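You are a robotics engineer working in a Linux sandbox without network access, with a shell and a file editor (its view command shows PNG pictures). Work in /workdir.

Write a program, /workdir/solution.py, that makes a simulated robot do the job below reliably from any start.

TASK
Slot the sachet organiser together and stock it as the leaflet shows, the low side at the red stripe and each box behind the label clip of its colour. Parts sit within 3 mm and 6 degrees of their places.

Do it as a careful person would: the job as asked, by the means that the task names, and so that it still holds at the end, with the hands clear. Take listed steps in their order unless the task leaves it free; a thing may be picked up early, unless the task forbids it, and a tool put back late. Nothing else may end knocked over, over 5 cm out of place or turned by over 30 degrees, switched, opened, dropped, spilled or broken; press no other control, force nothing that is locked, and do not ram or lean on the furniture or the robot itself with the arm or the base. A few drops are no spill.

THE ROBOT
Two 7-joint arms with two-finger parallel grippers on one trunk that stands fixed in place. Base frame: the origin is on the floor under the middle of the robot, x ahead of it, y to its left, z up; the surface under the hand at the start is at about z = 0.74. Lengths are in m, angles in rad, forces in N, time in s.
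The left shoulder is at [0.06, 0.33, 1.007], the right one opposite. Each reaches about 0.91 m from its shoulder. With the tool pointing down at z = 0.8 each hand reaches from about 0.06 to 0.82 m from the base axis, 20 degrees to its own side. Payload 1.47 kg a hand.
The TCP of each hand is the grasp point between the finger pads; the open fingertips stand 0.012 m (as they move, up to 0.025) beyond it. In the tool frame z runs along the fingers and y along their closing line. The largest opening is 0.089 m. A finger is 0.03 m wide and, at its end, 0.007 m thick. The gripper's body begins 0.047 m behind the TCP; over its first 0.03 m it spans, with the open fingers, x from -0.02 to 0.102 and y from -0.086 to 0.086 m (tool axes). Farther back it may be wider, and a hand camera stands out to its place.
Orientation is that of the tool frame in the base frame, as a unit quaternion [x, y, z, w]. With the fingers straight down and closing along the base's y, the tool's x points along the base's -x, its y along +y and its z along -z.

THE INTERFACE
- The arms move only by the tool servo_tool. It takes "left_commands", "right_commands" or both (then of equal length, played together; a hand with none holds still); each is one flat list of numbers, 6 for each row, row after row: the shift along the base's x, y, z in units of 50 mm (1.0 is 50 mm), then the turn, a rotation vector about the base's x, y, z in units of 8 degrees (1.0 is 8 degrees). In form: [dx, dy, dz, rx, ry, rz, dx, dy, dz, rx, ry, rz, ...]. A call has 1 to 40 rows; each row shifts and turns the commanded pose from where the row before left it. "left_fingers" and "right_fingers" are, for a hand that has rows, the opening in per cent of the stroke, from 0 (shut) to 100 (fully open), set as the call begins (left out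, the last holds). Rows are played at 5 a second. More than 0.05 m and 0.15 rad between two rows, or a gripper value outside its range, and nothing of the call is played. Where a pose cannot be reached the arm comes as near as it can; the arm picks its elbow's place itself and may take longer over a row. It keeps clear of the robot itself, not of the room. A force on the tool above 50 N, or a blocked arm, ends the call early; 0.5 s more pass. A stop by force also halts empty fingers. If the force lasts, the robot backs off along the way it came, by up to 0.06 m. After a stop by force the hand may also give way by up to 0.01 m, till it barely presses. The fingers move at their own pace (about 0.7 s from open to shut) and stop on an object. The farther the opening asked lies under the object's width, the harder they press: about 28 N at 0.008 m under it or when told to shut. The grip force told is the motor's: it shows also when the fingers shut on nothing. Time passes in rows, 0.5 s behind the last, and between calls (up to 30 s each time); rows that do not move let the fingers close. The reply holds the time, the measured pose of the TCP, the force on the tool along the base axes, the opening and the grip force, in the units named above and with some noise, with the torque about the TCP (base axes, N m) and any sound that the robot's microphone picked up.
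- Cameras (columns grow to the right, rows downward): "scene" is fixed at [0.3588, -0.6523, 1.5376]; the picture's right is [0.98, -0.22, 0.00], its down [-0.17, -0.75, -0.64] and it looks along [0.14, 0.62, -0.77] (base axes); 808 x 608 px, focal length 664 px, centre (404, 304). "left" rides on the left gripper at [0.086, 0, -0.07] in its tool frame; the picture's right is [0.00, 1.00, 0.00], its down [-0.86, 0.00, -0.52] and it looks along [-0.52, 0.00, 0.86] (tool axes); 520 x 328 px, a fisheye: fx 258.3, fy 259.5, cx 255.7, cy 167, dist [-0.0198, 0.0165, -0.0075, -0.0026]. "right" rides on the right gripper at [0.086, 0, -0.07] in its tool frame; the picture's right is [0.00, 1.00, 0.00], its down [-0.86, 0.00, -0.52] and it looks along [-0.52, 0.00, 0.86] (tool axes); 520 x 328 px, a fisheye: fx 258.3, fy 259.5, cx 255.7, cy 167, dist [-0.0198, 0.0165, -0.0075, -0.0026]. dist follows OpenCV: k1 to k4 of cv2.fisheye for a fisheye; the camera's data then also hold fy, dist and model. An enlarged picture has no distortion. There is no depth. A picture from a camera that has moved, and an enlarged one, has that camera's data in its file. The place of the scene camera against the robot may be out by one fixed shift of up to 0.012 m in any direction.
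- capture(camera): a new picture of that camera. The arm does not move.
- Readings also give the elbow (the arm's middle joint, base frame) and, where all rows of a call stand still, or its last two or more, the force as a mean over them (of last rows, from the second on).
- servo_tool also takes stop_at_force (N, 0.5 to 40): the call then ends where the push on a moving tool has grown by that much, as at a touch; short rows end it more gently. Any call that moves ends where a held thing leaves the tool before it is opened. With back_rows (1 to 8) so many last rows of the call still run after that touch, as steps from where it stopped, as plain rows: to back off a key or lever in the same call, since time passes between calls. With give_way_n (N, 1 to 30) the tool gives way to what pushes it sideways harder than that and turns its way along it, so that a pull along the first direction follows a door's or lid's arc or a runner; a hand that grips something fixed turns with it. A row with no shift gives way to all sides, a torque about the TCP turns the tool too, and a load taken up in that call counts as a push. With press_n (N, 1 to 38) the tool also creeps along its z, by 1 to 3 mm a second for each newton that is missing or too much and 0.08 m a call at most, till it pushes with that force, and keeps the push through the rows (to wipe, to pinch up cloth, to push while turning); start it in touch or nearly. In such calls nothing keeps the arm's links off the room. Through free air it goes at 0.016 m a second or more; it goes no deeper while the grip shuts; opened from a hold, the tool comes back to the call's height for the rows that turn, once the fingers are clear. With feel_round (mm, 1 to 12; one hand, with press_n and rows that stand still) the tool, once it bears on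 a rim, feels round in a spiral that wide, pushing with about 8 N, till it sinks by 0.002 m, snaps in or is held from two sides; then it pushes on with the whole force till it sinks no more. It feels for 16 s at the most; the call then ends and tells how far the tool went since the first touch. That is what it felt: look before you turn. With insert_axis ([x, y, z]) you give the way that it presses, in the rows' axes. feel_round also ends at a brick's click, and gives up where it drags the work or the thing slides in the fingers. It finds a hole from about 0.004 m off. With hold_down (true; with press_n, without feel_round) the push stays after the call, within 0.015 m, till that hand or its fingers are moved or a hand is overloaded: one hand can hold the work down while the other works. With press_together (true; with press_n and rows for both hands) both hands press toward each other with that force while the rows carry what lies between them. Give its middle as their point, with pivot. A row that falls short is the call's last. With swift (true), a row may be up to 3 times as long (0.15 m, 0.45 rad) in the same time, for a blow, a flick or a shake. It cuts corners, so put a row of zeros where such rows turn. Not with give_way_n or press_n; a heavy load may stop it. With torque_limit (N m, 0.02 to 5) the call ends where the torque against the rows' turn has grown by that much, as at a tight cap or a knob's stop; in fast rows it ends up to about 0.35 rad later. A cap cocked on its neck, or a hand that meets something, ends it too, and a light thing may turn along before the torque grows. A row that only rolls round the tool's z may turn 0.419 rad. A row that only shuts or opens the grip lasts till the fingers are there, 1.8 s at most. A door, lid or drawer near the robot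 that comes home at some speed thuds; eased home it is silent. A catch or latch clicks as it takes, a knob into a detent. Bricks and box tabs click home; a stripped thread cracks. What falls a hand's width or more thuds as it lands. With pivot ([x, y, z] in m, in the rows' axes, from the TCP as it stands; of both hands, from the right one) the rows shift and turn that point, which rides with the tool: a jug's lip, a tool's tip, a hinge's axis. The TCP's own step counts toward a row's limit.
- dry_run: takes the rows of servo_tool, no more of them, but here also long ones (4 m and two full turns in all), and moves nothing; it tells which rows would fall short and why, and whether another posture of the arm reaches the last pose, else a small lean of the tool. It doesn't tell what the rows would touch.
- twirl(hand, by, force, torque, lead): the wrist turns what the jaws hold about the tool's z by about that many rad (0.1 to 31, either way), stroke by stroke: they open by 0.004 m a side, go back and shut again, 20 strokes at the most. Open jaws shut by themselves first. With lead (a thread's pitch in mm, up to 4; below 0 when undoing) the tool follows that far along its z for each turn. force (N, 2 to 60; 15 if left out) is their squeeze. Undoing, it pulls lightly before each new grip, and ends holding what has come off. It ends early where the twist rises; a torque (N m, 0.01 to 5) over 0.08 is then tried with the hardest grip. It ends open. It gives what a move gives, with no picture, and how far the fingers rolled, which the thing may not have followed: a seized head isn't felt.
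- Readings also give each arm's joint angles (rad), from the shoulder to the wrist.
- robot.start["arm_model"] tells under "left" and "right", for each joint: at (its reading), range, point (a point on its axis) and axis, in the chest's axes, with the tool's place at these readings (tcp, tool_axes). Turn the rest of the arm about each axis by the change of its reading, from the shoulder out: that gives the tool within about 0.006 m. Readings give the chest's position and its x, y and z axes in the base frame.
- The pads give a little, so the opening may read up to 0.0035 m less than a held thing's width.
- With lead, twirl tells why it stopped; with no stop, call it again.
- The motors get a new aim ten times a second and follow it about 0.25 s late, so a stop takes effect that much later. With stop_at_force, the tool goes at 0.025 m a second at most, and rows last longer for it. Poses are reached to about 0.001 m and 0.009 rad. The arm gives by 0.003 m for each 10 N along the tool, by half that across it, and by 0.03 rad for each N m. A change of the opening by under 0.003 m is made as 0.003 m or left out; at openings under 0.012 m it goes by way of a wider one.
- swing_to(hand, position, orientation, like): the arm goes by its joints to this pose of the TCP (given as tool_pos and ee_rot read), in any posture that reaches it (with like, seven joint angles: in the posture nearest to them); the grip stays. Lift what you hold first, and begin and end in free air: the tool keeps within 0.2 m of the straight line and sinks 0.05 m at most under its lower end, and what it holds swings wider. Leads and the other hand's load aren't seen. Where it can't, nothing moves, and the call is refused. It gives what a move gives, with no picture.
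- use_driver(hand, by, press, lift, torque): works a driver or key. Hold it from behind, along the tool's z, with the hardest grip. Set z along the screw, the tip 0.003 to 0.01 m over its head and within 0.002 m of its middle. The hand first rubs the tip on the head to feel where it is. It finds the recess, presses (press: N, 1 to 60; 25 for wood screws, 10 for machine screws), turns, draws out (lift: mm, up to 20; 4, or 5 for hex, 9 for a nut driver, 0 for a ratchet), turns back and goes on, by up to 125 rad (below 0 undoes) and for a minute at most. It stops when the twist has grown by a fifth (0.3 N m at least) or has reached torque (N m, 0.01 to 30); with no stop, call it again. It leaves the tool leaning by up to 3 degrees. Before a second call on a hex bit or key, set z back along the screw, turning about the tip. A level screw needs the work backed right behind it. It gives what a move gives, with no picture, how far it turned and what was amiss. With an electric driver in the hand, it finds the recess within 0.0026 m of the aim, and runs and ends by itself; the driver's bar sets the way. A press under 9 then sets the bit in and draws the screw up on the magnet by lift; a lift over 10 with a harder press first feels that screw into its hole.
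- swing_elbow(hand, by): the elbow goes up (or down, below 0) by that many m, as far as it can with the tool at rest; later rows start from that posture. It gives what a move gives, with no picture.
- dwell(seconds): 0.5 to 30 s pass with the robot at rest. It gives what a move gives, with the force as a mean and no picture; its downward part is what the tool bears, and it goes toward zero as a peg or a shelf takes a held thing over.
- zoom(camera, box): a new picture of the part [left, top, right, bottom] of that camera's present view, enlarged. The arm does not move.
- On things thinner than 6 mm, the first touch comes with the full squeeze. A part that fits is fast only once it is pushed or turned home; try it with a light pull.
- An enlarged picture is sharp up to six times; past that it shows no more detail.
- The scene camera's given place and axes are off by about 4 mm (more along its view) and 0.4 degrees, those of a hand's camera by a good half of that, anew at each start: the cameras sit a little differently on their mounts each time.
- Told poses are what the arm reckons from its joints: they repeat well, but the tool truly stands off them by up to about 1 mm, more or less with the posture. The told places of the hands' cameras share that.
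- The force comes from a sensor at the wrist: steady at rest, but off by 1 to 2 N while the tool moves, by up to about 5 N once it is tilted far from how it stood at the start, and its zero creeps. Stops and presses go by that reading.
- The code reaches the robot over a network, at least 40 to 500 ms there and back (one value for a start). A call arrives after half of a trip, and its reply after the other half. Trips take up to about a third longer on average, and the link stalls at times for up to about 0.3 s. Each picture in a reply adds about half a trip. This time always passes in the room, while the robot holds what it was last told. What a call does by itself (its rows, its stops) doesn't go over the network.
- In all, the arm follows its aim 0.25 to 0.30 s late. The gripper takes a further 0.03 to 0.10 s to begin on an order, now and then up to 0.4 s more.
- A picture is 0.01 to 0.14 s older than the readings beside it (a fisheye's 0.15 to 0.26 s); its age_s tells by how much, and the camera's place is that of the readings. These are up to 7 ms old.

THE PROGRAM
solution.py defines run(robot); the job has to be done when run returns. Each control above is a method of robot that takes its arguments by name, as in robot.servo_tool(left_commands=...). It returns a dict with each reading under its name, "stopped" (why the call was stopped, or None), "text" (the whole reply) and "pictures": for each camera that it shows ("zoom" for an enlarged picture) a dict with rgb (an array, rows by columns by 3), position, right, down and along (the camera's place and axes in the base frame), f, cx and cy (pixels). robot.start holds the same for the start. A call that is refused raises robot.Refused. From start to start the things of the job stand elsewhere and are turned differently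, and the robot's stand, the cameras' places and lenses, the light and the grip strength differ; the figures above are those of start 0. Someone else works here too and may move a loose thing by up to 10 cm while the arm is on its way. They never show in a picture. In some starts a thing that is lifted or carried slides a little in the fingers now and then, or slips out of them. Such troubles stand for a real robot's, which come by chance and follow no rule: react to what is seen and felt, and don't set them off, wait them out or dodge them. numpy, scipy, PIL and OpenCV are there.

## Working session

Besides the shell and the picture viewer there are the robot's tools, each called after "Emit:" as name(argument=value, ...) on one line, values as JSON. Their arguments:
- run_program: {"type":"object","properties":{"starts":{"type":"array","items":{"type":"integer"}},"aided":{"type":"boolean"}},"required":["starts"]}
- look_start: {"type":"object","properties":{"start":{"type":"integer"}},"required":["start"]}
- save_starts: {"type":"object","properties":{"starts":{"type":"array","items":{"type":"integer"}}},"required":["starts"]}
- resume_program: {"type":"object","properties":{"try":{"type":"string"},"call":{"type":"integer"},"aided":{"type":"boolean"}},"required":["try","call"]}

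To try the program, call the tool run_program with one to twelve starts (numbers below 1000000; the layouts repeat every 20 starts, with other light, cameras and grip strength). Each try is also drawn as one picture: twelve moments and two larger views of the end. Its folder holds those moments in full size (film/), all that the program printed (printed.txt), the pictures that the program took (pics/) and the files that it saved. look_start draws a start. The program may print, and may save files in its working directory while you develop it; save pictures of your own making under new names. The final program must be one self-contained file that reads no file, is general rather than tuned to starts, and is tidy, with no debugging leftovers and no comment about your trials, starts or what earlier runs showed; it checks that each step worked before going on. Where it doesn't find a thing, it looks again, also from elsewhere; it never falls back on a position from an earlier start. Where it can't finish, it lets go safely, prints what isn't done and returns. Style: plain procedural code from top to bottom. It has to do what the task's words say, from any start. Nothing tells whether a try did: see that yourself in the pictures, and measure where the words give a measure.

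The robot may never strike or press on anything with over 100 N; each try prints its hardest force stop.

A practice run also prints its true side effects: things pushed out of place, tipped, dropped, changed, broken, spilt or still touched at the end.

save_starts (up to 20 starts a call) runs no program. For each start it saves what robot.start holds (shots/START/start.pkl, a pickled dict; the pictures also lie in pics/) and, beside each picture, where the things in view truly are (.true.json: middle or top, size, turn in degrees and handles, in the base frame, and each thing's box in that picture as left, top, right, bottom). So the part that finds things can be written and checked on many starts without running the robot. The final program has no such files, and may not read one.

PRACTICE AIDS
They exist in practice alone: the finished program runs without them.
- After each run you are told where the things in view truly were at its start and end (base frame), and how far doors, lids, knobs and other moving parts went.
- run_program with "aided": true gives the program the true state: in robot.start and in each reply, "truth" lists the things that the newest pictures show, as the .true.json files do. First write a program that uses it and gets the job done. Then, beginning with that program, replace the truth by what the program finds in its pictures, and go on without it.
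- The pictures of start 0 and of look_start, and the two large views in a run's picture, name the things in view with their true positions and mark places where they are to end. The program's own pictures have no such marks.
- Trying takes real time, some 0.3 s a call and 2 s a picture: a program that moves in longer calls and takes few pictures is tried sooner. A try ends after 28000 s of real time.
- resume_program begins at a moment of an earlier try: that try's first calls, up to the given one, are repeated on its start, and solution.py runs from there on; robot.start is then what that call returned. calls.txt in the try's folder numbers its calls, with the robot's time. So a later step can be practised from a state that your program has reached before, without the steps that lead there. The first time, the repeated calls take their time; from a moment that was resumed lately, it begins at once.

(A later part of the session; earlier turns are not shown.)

View /workdir/runs/002_start0/pics/001_zoom.png

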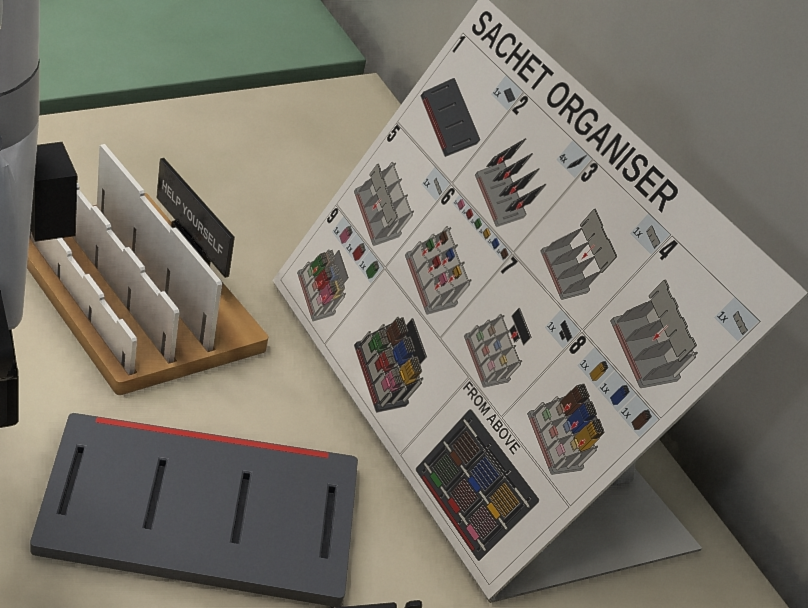

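View /workdir/runs/002_start0/pics/003_zoom.png

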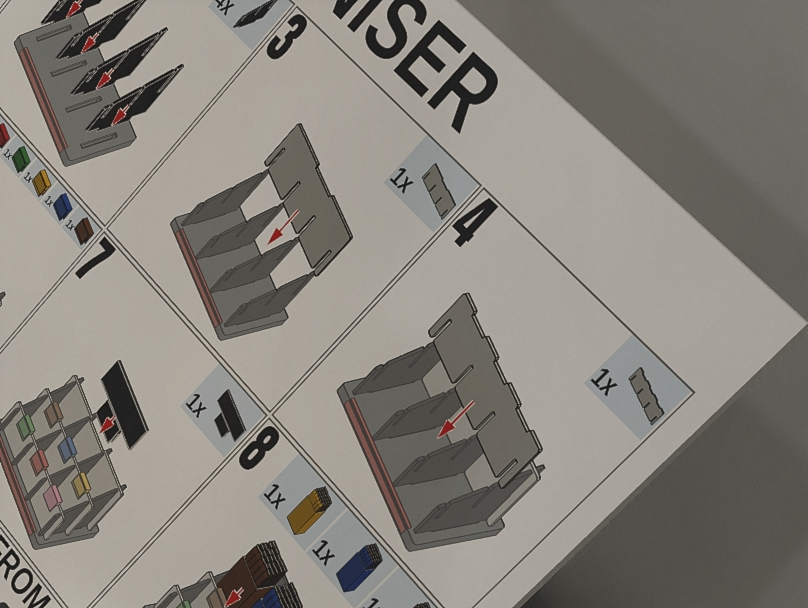

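View /workdir/runs/002_start0/pics/005_zoom.png

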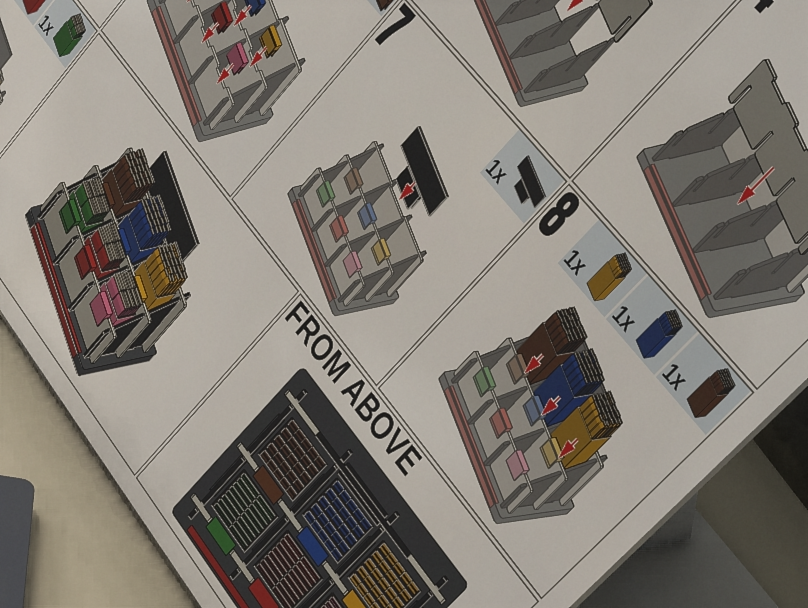

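View /workdir/runs/002_start0/pics/006_zoom.png

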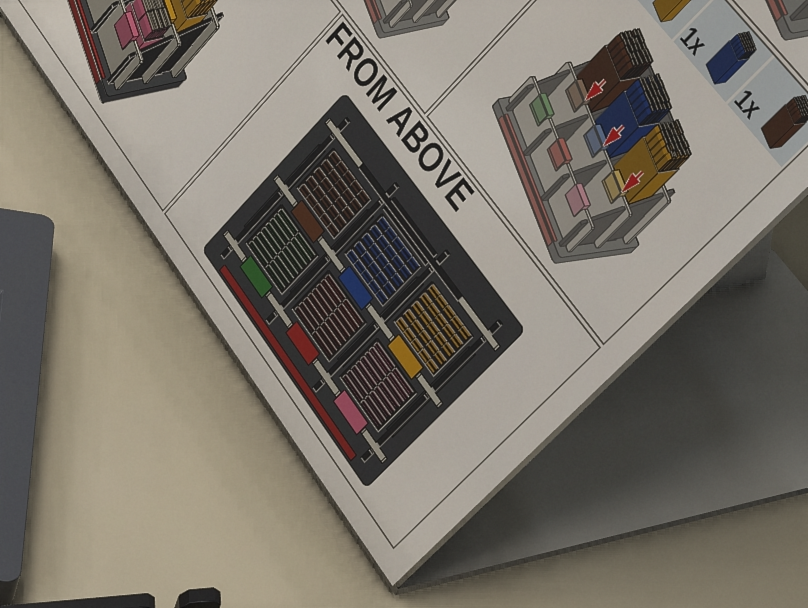

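View /workdir/runs/002_start0/pics/007_zoom.png

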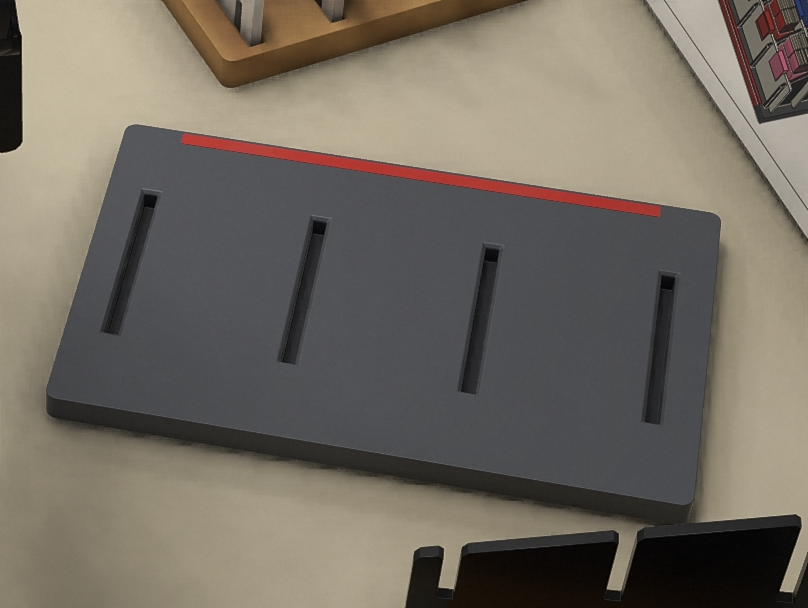

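View /workdir/runs/002_start0/pics/008_zoom.png

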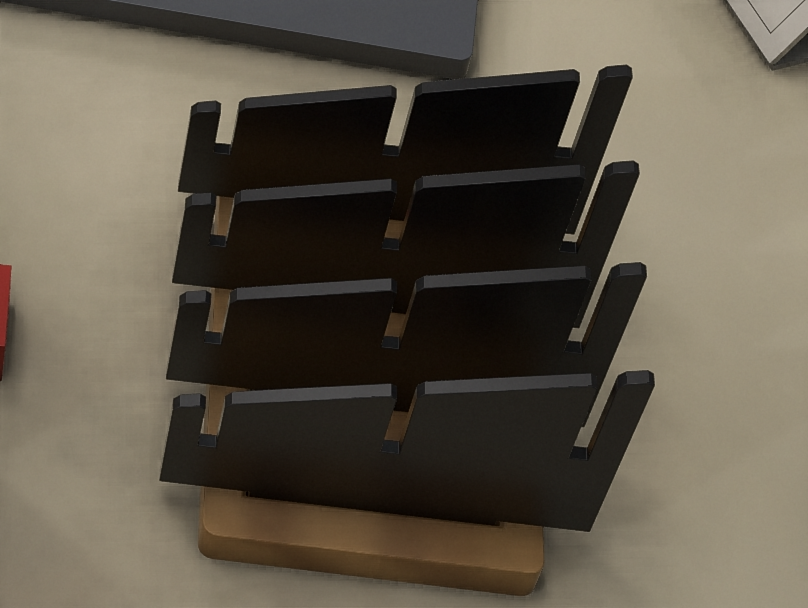

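View /workdir/runs/002_start0/pics/009_zoom.png

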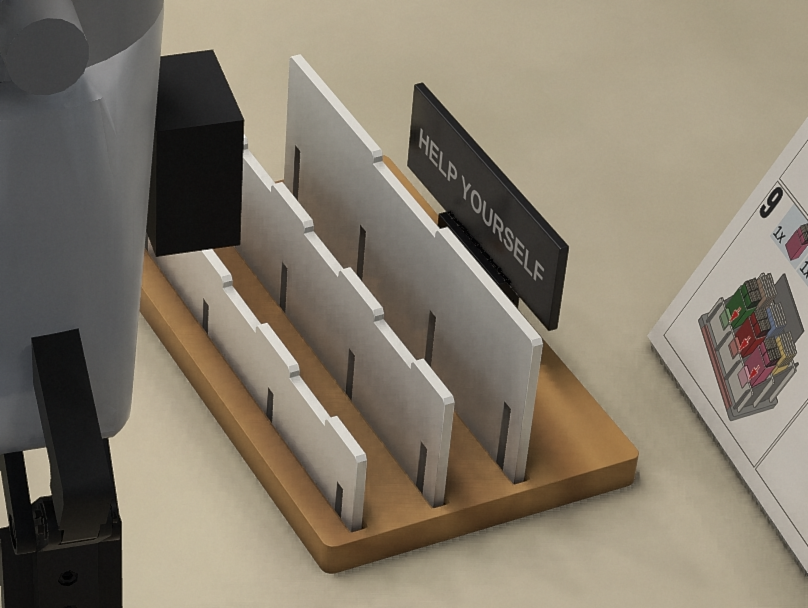

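View /workdir/runs/002_start0/pics/010_zoom.png

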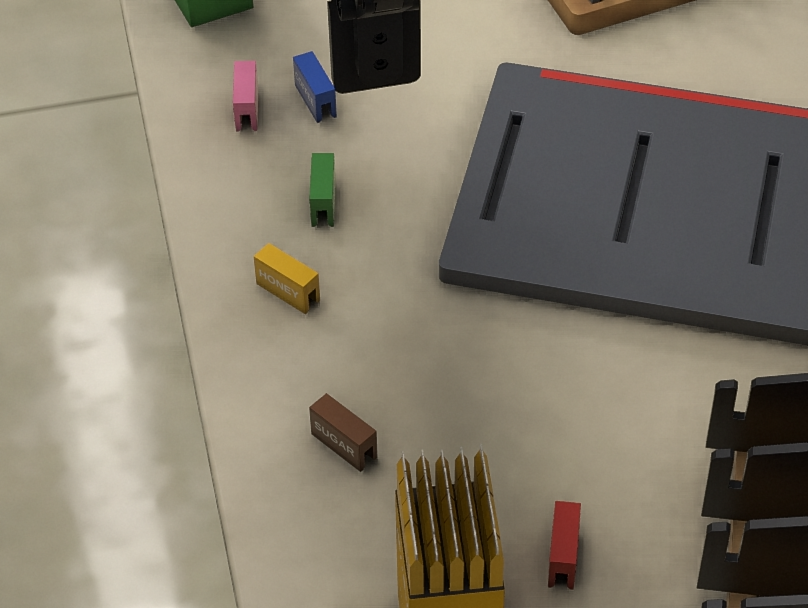

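View /workdir/runs/002_start0/film.png

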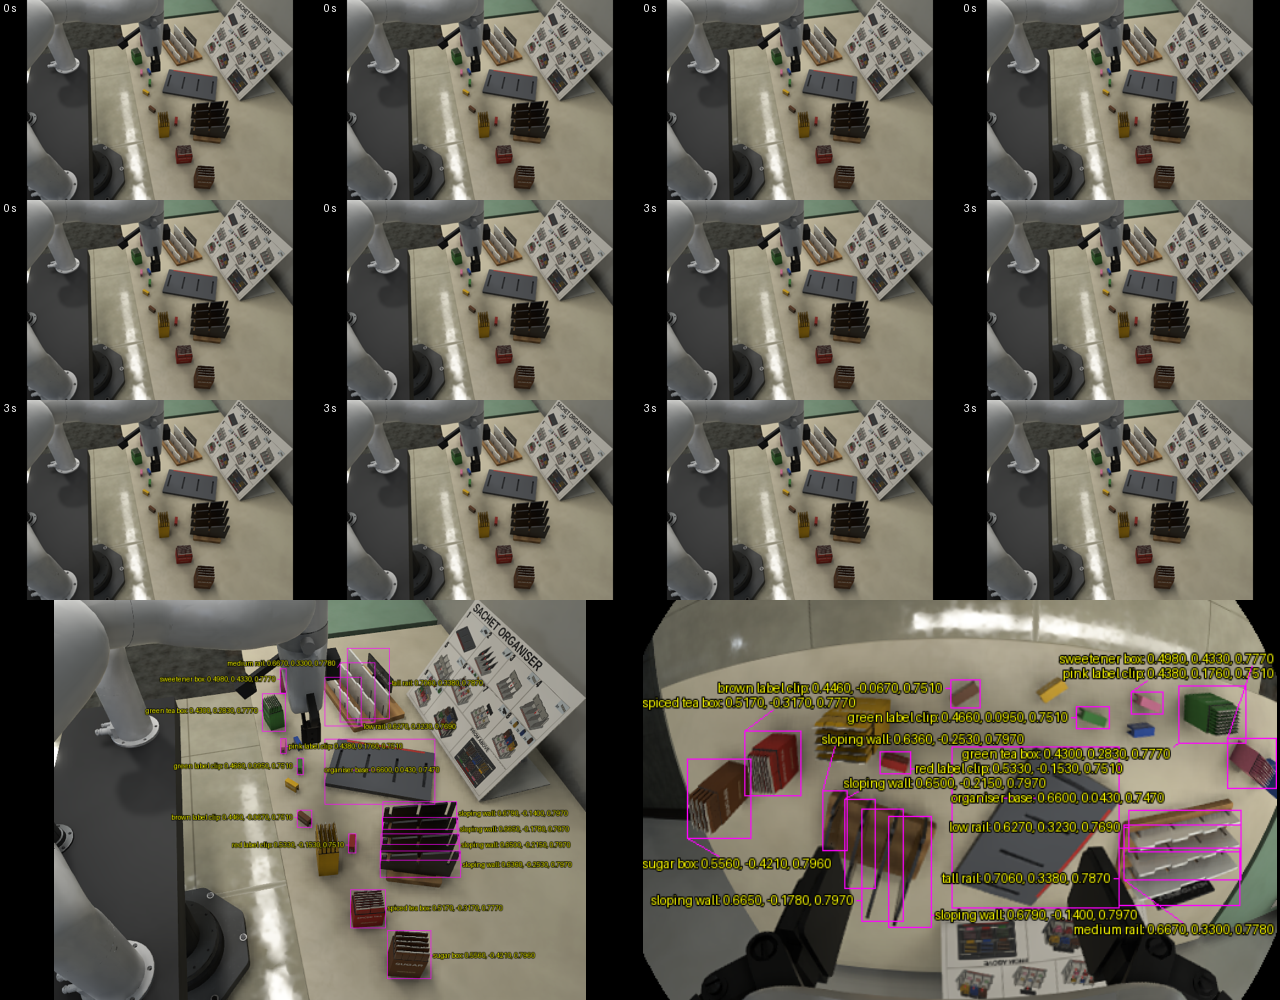

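```bash
cd /workdir; cat > /tmp/m.py <<'EOF'
import pickle, numpy as np, json
from PIL import Image
for g in range(5):
    W=Image.new('RGB',(1616,1216))
    for k in range(4):
        s=g*4+k
        d=pickle.load(open(f'shots/{s}/start.pkl','rb'))
        W.paste(Image.fromarray(d['pictures']['scene']['rgb']),((k%2)*808,(k//2)*608))
    W.save(f'pics/m{g}.png')
for s in range(20):
    d=pickle.load(open(f'shots/{s}/start.pkl','rb'))
    p=d['pictures']['scene']
    print(s,p['position'],p['along'],p['f'],p['rgb'].shape,d['left_tool_pos'],d['right_tool_pos'],d['chest position'],d['pictures']['left']['f'],d['pictures']['left']['rgb'].shape)
    T={}
    for c in ('scene','left','right'):
        for t in json.load(open(f'shots/{s}/pics/000_{c}.true.json'))['things']:
            T[(t['name'],tuple(t['centre']))]=t
    print('    ','; '.join(f"{t['name']} {t['centre'][0]:.2f},{t['centre'][1]:.2f},{t['foot_top_z'][0]:.3f},{t['yaw']:.0f}" for t in T.values()))
EOF
python3 /tmp/m.py
```

```text
0 [ 0.3588 -0.6523  1.5376] [ 0.1398  0.6208 -0.7714] 663.8 (608, 808, 3) [0.4124, 0.2105, 1.0807] [0.4569, -0.0751, 1.0441] [-0.0, -0.0002, 1.0071] 258.3 (328, 520, 3)
     organiser base 0.66,0.04,0.740,154; sloping wall 0.68,-0.14,0.748,-111; sloping wall 0.67,-0.18,0.748,-111; sloping wall 0.65,-0.21,0.748,-111; sloping wall 0.64,-0.25,0.748,-111; low rail 0.63,0.32,0.744,-80; medium rail 0.67,0.33,0.744,-80; tall rail 0.71,0.34,0.744,-80; green label clip 0.47,0.10,0.740,-103; green tea box 0.43,0.28,0.740,-77; red label clip 0.53,-0.15,0.740,-109; spiced tea box 0.52,-0.32,0.740,-8; pink label clip 0.44,0.18,0.740,-101; sweetener box 0.50,0.43,0.740,-109; brown label clip 0.45,-0.07,0.740,-56; sugar box 0.56,-0.42,0.740,163
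1 [ 0.1981 -0.7306  1.3695] [ 0.1859  0.7474 -0.6379] 707.3 (608, 808, 3) [0.435, 0.3097, 0.9967] [0.4423, -0.1363, 1.0207] [0.0001, -0.0001, 1.0072] 258.3 (328, 520, 3)
     organiser base 0.50,-0.02,0.740,-176; sloping wall 0.58,-0.15,0.748,-92; sloping wall 0.58,-0.19,0.748,-92; sloping wall 0.57,-0.23,0.748,-92; sloping wall 0.57,-0.27,0.748,-92; low rail 0.42,0.29,0.744,-85; medium rail 0.46,0.29,0.744,-85; tall rail 0.50,0.30,0.744,-85; green label clip 0.36,0.18,0.740,-103; green tea box 0.35,0.28,0.740,-100; red label clip 0.34,-0.14,0.740,83; spiced tea box 0.47,-0.35,0.740,-74; pink label clip 0.39,0.11,0.740,-55; sweetener box 0.34,0.38,0.740,-20; brown label clip 0.38,-0.16,0.740,-86; sugar box 0.31,-0.40,0.740,-167
2 [ 0.1234 -0.1527  2.1923] [ 0.2227  0.0264 -0.9745] 835.2 (608, 808, 3) [0.4418, 0.1398, 1.0139] [0.4484, -0.2534, 1.0008] [-0.0001, 0.0, 1.0069] 258.3 (328, 520, 3)
     organiser base 0.49,-0.10,0.740,-97; sloping wall 0.59,-0.33,0.748,-83; sloping wall 0.60,-0.37,0.748,-83; sloping wall 0.60,-0.41,0.748,-83; sloping wall 0.61,-0.45,0.748,-83; low rail 0.53,0.18,0.744,-73; medium rail 0.56,0.19,0.744,-73; tall rail 0.60,0.20,0.744,-73; green label clip 0.32,-0.06,0.740,-59; green tea box 0.39,0.13,0.740,-98; red label clip 0.41,-0.28,0.740,-79; spiced tea box 0.44,-0.42,0.740,-99; pink label clip 0.36,0.05,0.740,144; sweetener box 0.42,0.24,0.740,-109; brown label clip 0.33,-0.12,0.740,-112; sugar box 0.52,-0.57,0.740,-95
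3 [0.2985 0.9313 1.3923] [ 0.1617 -0.76   -0.6295] 639.7 (608, 808, 3) [0.4693, 0.3536, 0.99] [0.3827, -0.0846, 1.0883] [-0.0, 0.0001, 1.0071] 258.3 (328, 520, 3)
     organiser base 0.52,0.02,0.740,-111; sloping wall 0.46,-0.16,0.748,-88; sloping wall 0.46,-0.20,0.748,-88; sloping wall 0.46,-0.24,0.748,-88; sloping wall 0.46,-0.28,0.748,-88; low rail 0.42,0.36,0.744,-97; medium rail 0.46,0.36,0.744,-97; tall rail 0.50,0.36,0.744,-97; green label clip 0.36,0.01,0.740,-115; green tea box 0.34,0.32,0.740,-83; red label clip 0.34,-0.10,0.740,-5; spiced tea box 0.32,-0.31,0.740,-72; pink label clip 0.30,0.19,0.740,-63; sweetener box 0.28,0.39,0.740,179; brown label clip 0.31,-0.03,0.740,-66; sugar box 0.42,-0.38,0.740,55
4 [-0.0364  0.9263  2.2099] [ 0.3605 -0.5105 -0.7807] 835.2 (608, 808, 3) [0.4441, 0.2664, 1.0058] [0.4715, -0.1381, 1.0145] [-0.0003, 0.0001, 1.007] 258.3 (328, 520, 3)
     organiser base 0.63,-0.03,0.740,94; sloping wall 0.70,-0.22,0.748,-80; sloping wall 0.70,-0.26,0.748,-80; sloping wall 0.71,-0.30,0.748,-80; sloping wall 0.72,-0.34,0.748,-80; low rail 0.60,0.32,0.744,-84; medium rail 0.64,0.32,0.744,-84; tall rail 0.68,0.33,0.744,-84; green label clip 0.42,-0.03,0.740,-107; green tea box 0.47,0.24,0.740,-91; red label clip 0.50,-0.17,0.740,-121; spiced tea box 0.54,-0.40,0.740,122; pink label clip 0.46,0.17,0.740,-159; sweetener box 0.48,0.32,0.740,153; brown label clip 0.49,-0.08,0.740,-59; sugar box 0.49,-0.50,0.740,112
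5 [-0.3443 -0.8852  2.1816] [ 0.388   0.4913 -0.7798] 835.2 (608, 808, 3) [0.462, 0.2754, 0.981] [0.3779, -0.1011, 1.0615] [0.0, -0.0001, 1.0071] 258.3 (328, 520, 3)
     organiser base 0.53,0.06,0.740,96; sloping wall 0.55,-0.20,0.748,-119; sloping wall 0.53,-0.23,0.748,-119; sloping wall 0.51,-0.27,0.748,-119; sloping wall 0.49,-0.30,0.748,-119; low rail 0.41,0.37,0.744,-90; medium rail 0.45,0.37,0.744,-90; tall rail 0.49,0.37,0.744,-90; green label clip 0.28,0.11,0.740,-35; green tea box 0.32,0.28,0.740,-87; red label clip 0.37,-0.10,0.740,-92; spiced tea box 0.31,-0.33,0.740,154; pink label clip 0.27,0.17,0.740,-111; sweetener box 0.34,0.41,0.740,-82; brown label clip 0.35,0.03,0.740,112; sugar box 0.30,-0.43,0.740,51
6 [0.3373 0.7417 1.5551] [ 0.178  -0.6474 -0.741 ] 587.1 (608, 808, 3) [0.4075, 0.2203, 1.034] [0.4507, -0.1048, 1.0477] [-0.0001, 0.0, 1.0069] 258.3 (328, 520, 3)
     organiser base 0.64,0.03,0.740,172; sloping wall 0.62,-0.14,0.748,-58; sloping wall 0.64,-0.18,0.748,-58; sloping wall 0.66,-0.21,0.748,-58; sloping wall 0.68,-0.25,0.748,-58; low rail 0.63,0.32,0.744,-113; medium rail 0.67,0.30,0.744,-113; tall rail 0.71,0.29,0.744,-113; green label clip 0.43,0.05,0.740,-55; green tea box 0.48,0.24,0.740,139; red label clip 0.53,-0.21,0.740,-76; spiced tea box 0.50,-0.35,0.740,166; pink label clip 0.41,0.12,0.740,-71; sweetener box 0.51,0.35,0.740,-77; brown label clip 0.49,-0.11,0.740,-77; sugar box 0.60,-0.50,0.740,-22
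7 [7.5200e-02 9.0000e-04 1.7853e+00] [ 0.3144 -0.0752 -0.9463] 712.0 (608, 808, 3) [0.4529, 0.0952, 1.0435] [0.5463, -0.332, 1.0204] [-0.0, 0.0, 1.007] 258.3 (328, 520, 3)
     organiser base 0.49,-0.09,0.740,1; sloping wall 0.57,-0.29,0.748,-87; sloping wall 0.57,-0.33,0.748,-87; sloping wall 0.57,-0.37,0.748,-87; sloping wall 0.58,-0.41,0.748,-87; low rail 0.49,0.17,0.744,-96; medium rail 0.53,0.17,0.744,-96; tall rail 0.57,0.16,0.744,-96; green label clip 0.32,-0.07,0.740,-125; green tea box 0.30,0.14,0.740,-111; red label clip 0.39,-0.20,0.740,30; spiced tea box 0.30,-0.35,0.740,-88; pink label clip 0.39,0.05,0.740,-3; sweetener box 0.37,0.12,0.740,-94; brown label clip 0.35,-0.26,0.740,-42; sugar box 0.46,-0.55,0.740,-21
8 [0.1279 1.2899 1.9623] [ 0.2197 -0.7386 -0.6373] 835.2 (608, 808, 3) [0.4501, 0.1085, 1.0348] [0.4188, -0.1966, 1.0176] [-0.0001, 0.0, 1.0071] 258.3 (328, 520, 3)
     organiser base 0.58,-0.07,0.740,-121; sloping wall 0.66,-0.29,0.748,-71; sloping wall 0.67,-0.32,0.748,-71; sloping wall 0.68,-0.36,0.748,-71; sloping wall 0.70,-0.40,0.748,-71; low rail 0.59,0.28,0.744,-103; medium rail 0.63,0.27,0.744,-103; tall rail 0.67,0.26,0.744,-103; green label clip 0.38,-0.10,0.740,-113; green tea box 0.44,0.18,0.740,-90; red label clip 0.41,-0.22,0.740,-76; spiced tea box 0.49,-0.40,0.740,-93; pink label clip 0.39,0.10,0.740,-98; sweetener box 0.50,0.32,0.740,-98; brown label clip 0.41,-0.16,0.740,-77; sugar box 0.59,-0.54,0.740,112
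9 [0.1326 0.7792 1.4383] [ 0.342  -0.6719 -0.6569] 716.3 (608, 808, 3) [0.401, 0.2311, 1.0506] [0.4312, -0.1687, 1.0535] [-0.0001, 0.0, 1.0069] 258.3 (328, 520, 3)
     organiser base 0.52,-0.03,0.740,-84; sloping wall 0.50,-0.22,0.748,-59; sloping wall 0.52,-0.26,0.748,-59; sloping wall 0.54,-0.29,0.748,-59; sloping wall 0.56,-0.32,0.748,-59; low rail 0.56,0.30,0.744,-91; medium rail 0.60,0.30,0.744,-91; tall rail 0.64,0.30,0.744,-91; green label clip 0.37,0.04,0.740,-119; green tea box 0.35,0.26,0.740,-19; red label clip 0.35,-0.14,0.740,31; spiced tea box 0.34,-0.34,0.740,-86; pink label clip 0.45,0.17,0.740,-10; sweetener box 0.46,0.29,0.740,-92; brown label clip 0.37,-0.09,0.740,-148; sugar box 0.45,-0.45,0.740,-82
10 [ 0.1876 -0.8517  1.7885] [ 0.3117  0.6073 -0.7308] 835.2 (608, 808, 3) [0.3732, 0.2738, 1.0877] [0.3747, -0.1132, 1.0706] [-0.0001, -0.0001, 1.007] 258.3 (328, 520, 3)
     organiser base 0.66,0.05,0.740,-105; sloping wall 0.66,-0.15,0.748,-108; sloping wall 0.65,-0.18,0.748,-108; sloping wall 0.64,-0.22,0.748,-108; sloping wall 0.62,-0.26,0.748,-108; low rail 0.60,0.39,0.744,-91; medium rail 0.64,0.39,0.744,-91; tall rail 0.68,0.39,0.744,-91; green label clip 0.51,0.10,0.740,-62; green tea box 0.46,0.30,0.740,-100; red label clip 0.42,-0.08,0.740,-117; spiced tea box 0.50,-0.34,0.740,-106; pink label clip 0.41,0.20,0.740,-84; sweetener box 0.50,0.38,0.740,-94; brown label clip 0.49,-0.04,0.740,-121; sugar box 0.63,-0.39,0.740,-90
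11 [ 0.0845 -0.7089  1.3998] [ 0.5091  0.6491 -0.5652] 835.2 (608, 808, 3) [0.4453, 0.248, 1.0359] [0.3716, -0.1216, 1.0849] [0.0001, 0.0001, 1.0069] 258.3 (328, 520, 3)
     organiser base 0.62,0.01,0.740,4; sloping wall 0.64,-0.19,0.748,-66; sloping wall 0.66,-0.23,0.748,-66; sloping wall 0.68,-0.26,0.748,-66; sloping wall 0.69,-0.30,0.748,-66; low rail 0.58,0.38,0.744,-111; medium rail 0.62,0.36,0.744,-111; tall rail 0.66,0.35,0.744,-111; green label clip 0.50,0.13,0.740,111; green tea box 0.45,0.31,0.740,-84; red label clip 0.46,-0.18,0.740,-8; spiced tea box 0.40,-0.26,0.740,19; pink label clip 0.46,0.22,0.740,-46; sweetener box 0.46,0.41,0.740,-112; brown label clip 0.38,0.04,0.740,-105; sugar box 0.57,-0.43,0.740,-104
12 [0.21   1.0526 1.7337] [ 0.2121 -0.7039 -0.6779] 785.3 (608, 808, 3) [0.4212, 0.1918, 1.0345] [0.4492, -0.1121, 1.0502] [0.0001, 0.0, 1.0069] 258.3 (328, 520, 3)
     organiser base 0.68,0.03,0.740,74; sloping wall 0.60,-0.17,0.748,-82; sloping wall 0.60,-0.21,0.748,-82; sloping wall 0.61,-0.25,0.748,-82; sloping wall 0.62,-0.29,0.748,-82; low rail 0.64,0.38,0.744,-104; medium rail 0.68,0.38,0.744,-104; tall rail 0.72,0.36,0.744,-104; green label clip 0.43,-0.01,0.740,-94; green tea box 0.45,0.29,0.740,178; red label clip 0.50,-0.10,0.740,-60; spiced tea box 0.47,-0.28,0.740,-102; pink label clip 0.51,0.30,0.740,-121; sweetener box 0.47,0.38,0.740,148; brown label clip 0.54,0.06,0.740,-91; sugar box 0.45,-0.41,0.740,-150
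13 [ 0.1728 -0.686   1.4498] [ 0.203   0.689  -0.6957] 780.3 (608, 808, 3) [0.3774, 0.4668, 1.0886] [0.4617, 0.0297, 1.0304] [-0.0, -0.0, 1.0071] 258.3 (328, 520, 3)
     organiser base 0.38,0.09,0.740,-94; sloping wall 0.48,-0.13,0.748,-93; sloping wall 0.48,-0.17,0.748,-93; sloping wall 0.48,-0.21,0.748,-93; sloping wall 0.48,-0.25,0.748,-93; low rail 0.42,0.45,0.744,-108; medium rail 0.46,0.44,0.744,-108; tall rail 0.50,0.42,0.744,-108; green label clip 0.24,0.19,0.740,-96; green tea box 0.32,0.29,0.740,-84; red label clip 0.35,-0.09,0.740,-127; spiced tea box 0.34,-0.25,0.740,-64; pink label clip 0.26,0.31,0.740,42; sweetener box 0.32,0.38,0.740,-79; brown label clip 0.23,0.06,0.740,-97; sugar box 0.39,-0.37,0.740,162
14 [0.2543 1.0917 1.7718] [ 0.1664 -0.6947 -0.6998] 810.7 (608, 808, 3) [0.3788, 0.2663, 1.0891] [0.3815, -0.0877, 1.0602] [-0.0, 0.0, 1.007] 258.3 (328, 520, 3)
     organiser base 0.58,0.05,0.740,-177; sloping wall 0.58,-0.10,0.748,-93; sloping wall 0.58,-0.14,0.748,-93; sloping wall 0.57,-0.18,0.748,-93; sloping wall 0.57,-0.22,0.748,-93; low rail 0.60,0.28,0.744,-89; medium rail 0.64,0.29,0.744,-89; tall rail 0.68,0.29,0.744,-89; green label clip 0.37,0.08,0.740,-70; green tea box 0.51,0.32,0.740,-68; red label clip 0.36,-0.05,0.740,-88; spiced tea box 0.37,-0.28,0.740,-88; pink label clip 0.46,0.19,0.740,-69; sweetener box 0.44,0.27,0.740,-89; brown label clip 0.42,-0.06,0.740,-4; sugar box 0.50,-0.41,0.740,-126
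15 [0.1587 0.7802 1.4518] [ 0.2438 -0.6974 -0.6739] 618.5 (608, 808, 3) [0.4484, 0.1144, 0.9953] [0.4012, -0.2298, 1.0547] [0.0, 0.0, 1.0071] 258.3 (328, 520, 3)
     organiser base 0.56,-0.11,0.740,6; sloping wall 0.60,-0.27,0.748,-74; sloping wall 0.61,-0.30,0.748,-74; sloping wall 0.63,-0.34,0.748,-74; sloping wall 0.64,-0.38,0.748,-74; low rail 0.50,0.29,0.744,-109; medium rail 0.54,0.28,0.744,-109; tall rail 0.57,0.26,0.744,-109; green label clip 0.40,-0.03,0.740,-92; green tea box 0.44,0.07,0.740,-121; red label clip 0.31,-0.18,0.740,-102; spiced tea box 0.45,-0.39,0.740,-67; pink label clip 0.33,0.05,0.740,3; sweetener box 0.38,0.27,0.740,-62; brown label clip 0.35,-0.19,0.740,-104; sugar box 0.41,-0.47,0.740,-122
16 [ 0.1218 -0.7513  1.4096] [ 0.3537  0.6976 -0.623 ] 731.0 (608, 808, 3) [0.4181, 0.1988, 1.0503] [0.4512, -0.1002, 1.0123] [-0.0001, 0.0, 1.007] 258.3 (328, 520, 3)
     organiser base 0.56,-0.02,0.740,57; sloping wall 0.61,-0.23,0.748,-92; sloping wall 0.60,-0.28,0.748,-92; sloping wall 0.60,-0.32,0.748,-92; sloping wall 0.60,-0.35,0.748,-92; low rail 0.54,0.29,0.744,-86; medium rail 0.58,0.29,0.744,-86; tall rail 0.62,0.29,0.744,-86; green label clip 0.36,0.04,0.740,-37; green tea box 0.35,0.24,0.740,-57; red label clip 0.35,-0.20,0.740,-68; spiced tea box 0.41,-0.34,0.740,-71; pink label clip 0.42,0.24,0.740,-77; sweetener box 0.43,0.39,0.740,120; brown label clip 0.31,-0.08,0.740,-81; sugar box 0.48,-0.47,0.740,176
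17 [ 0.2818 -0.1368  1.9186] [ 0.1532  0.0025 -0.9882] 724.9 (608, 808, 3) [0.4319, 0.1652, 1.0383] [0.4239, -0.1856, 1.0631] [-0.0, -0.0001, 1.0069] 258.3 (328, 520, 3)
     organiser base 0.56,-0.06,0.740,-79; sloping wall 0.57,-0.25,0.748,-82; sloping wall 0.57,-0.29,0.748,-82; sloping wall 0.58,-0.33,0.748,-82; sloping wall 0.58,-0.37,0.748,-82; low rail 0.54,0.25,0.744,-81; medium rail 0.58,0.26,0.744,-81; tall rail 0.62,0.26,0.744,-81; green label clip 0.41,-0.07,0.740,-118; green tea box 0.43,0.15,0.740,-121; red label clip 0.33,-0.12,0.740,-81; spiced tea box 0.45,-0.29,0.740,-76; pink label clip 0.40,-0.00,0.740,-72; sweetener box 0.45,0.28,0.740,-69; brown label clip 0.41,-0.14,0.740,124; sugar box 0.47,-0.59,0.740,-80
18 [0.1856 0.7146 1.3972] [ 0.1875 -0.7428 -0.6427] 673.6 (608, 808, 3) [0.4331, 0.1632, 1.0322] [0.4129, -0.2097, 1.0528] [-0.0001, -0.0, 1.0069] 258.3 (328, 520, 3)
     organiser base 0.47,-0.02,0.740,-180; sloping wall 0.56,-0.19,0.748,-85; sloping wall 0.56,-0.23,0.748,-85; sloping wall 0.56,-0.27,0.748,-85; sloping wall 0.57,-0.31,0.748,-85; low rail 0.44,0.25,0.744,-99; medium rail 0.48,0.24,0.744,-99; tall rail 0.52,0.23,0.744,-99; green label clip 0.43,-0.14,0.740,-79; green tea box 0.27,0.19,0.740,-88; red label clip 0.45,-0.22,0.740,-107; spiced tea box 0.38,-0.29,0.740,-76; pink label clip 0.28,0.11,0.740,-176; sweetener box 0.36,0.24,0.740,87; brown label clip 0.32,-0.15,0.740,-115; sugar box 0.32,-0.50,0.740,-10
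19 [ 0.2066 -0.7386  1.5279] [ 0.3141  0.5447 -0.7776] 673.9 (608, 808, 3) [0.4409, 0.1406, 1.061] [0.4159, -0.2025, 1.0699] [0.0001, -0.0001, 1.007] 258.3 (328, 520, 3)
     organiser base 0.57,-0.12,0.740,-174; sloping wall 0.61,-0.27,0.748,-89; sloping wall 0.61,-0.31,0.748,-89; sloping wall 0.61,-0.35,0.748,-89; sloping wall 0.61,-0.39,0.748,-89; low rail 0.50,0.25,0.744,-73; medium rail 0.54,0.27,0.744,-73; tall rail 0.58,0.28,0.744,-73; green label clip 0.33,-0.10,0.740,-52; green tea box 0.40,0.18,0.740,-104; red label clip 0.43,-0.27,0.740,-90; spiced tea box 0.48,-0.36,0.740,-59; pink label clip 0.45,0.06,0.740,-64; sweetener box 0.40,0.26,0.740,-83; brown label clip 0.34,-0.18,0.740,-93; sugar box 0.36,-0.52,0.740,113
```

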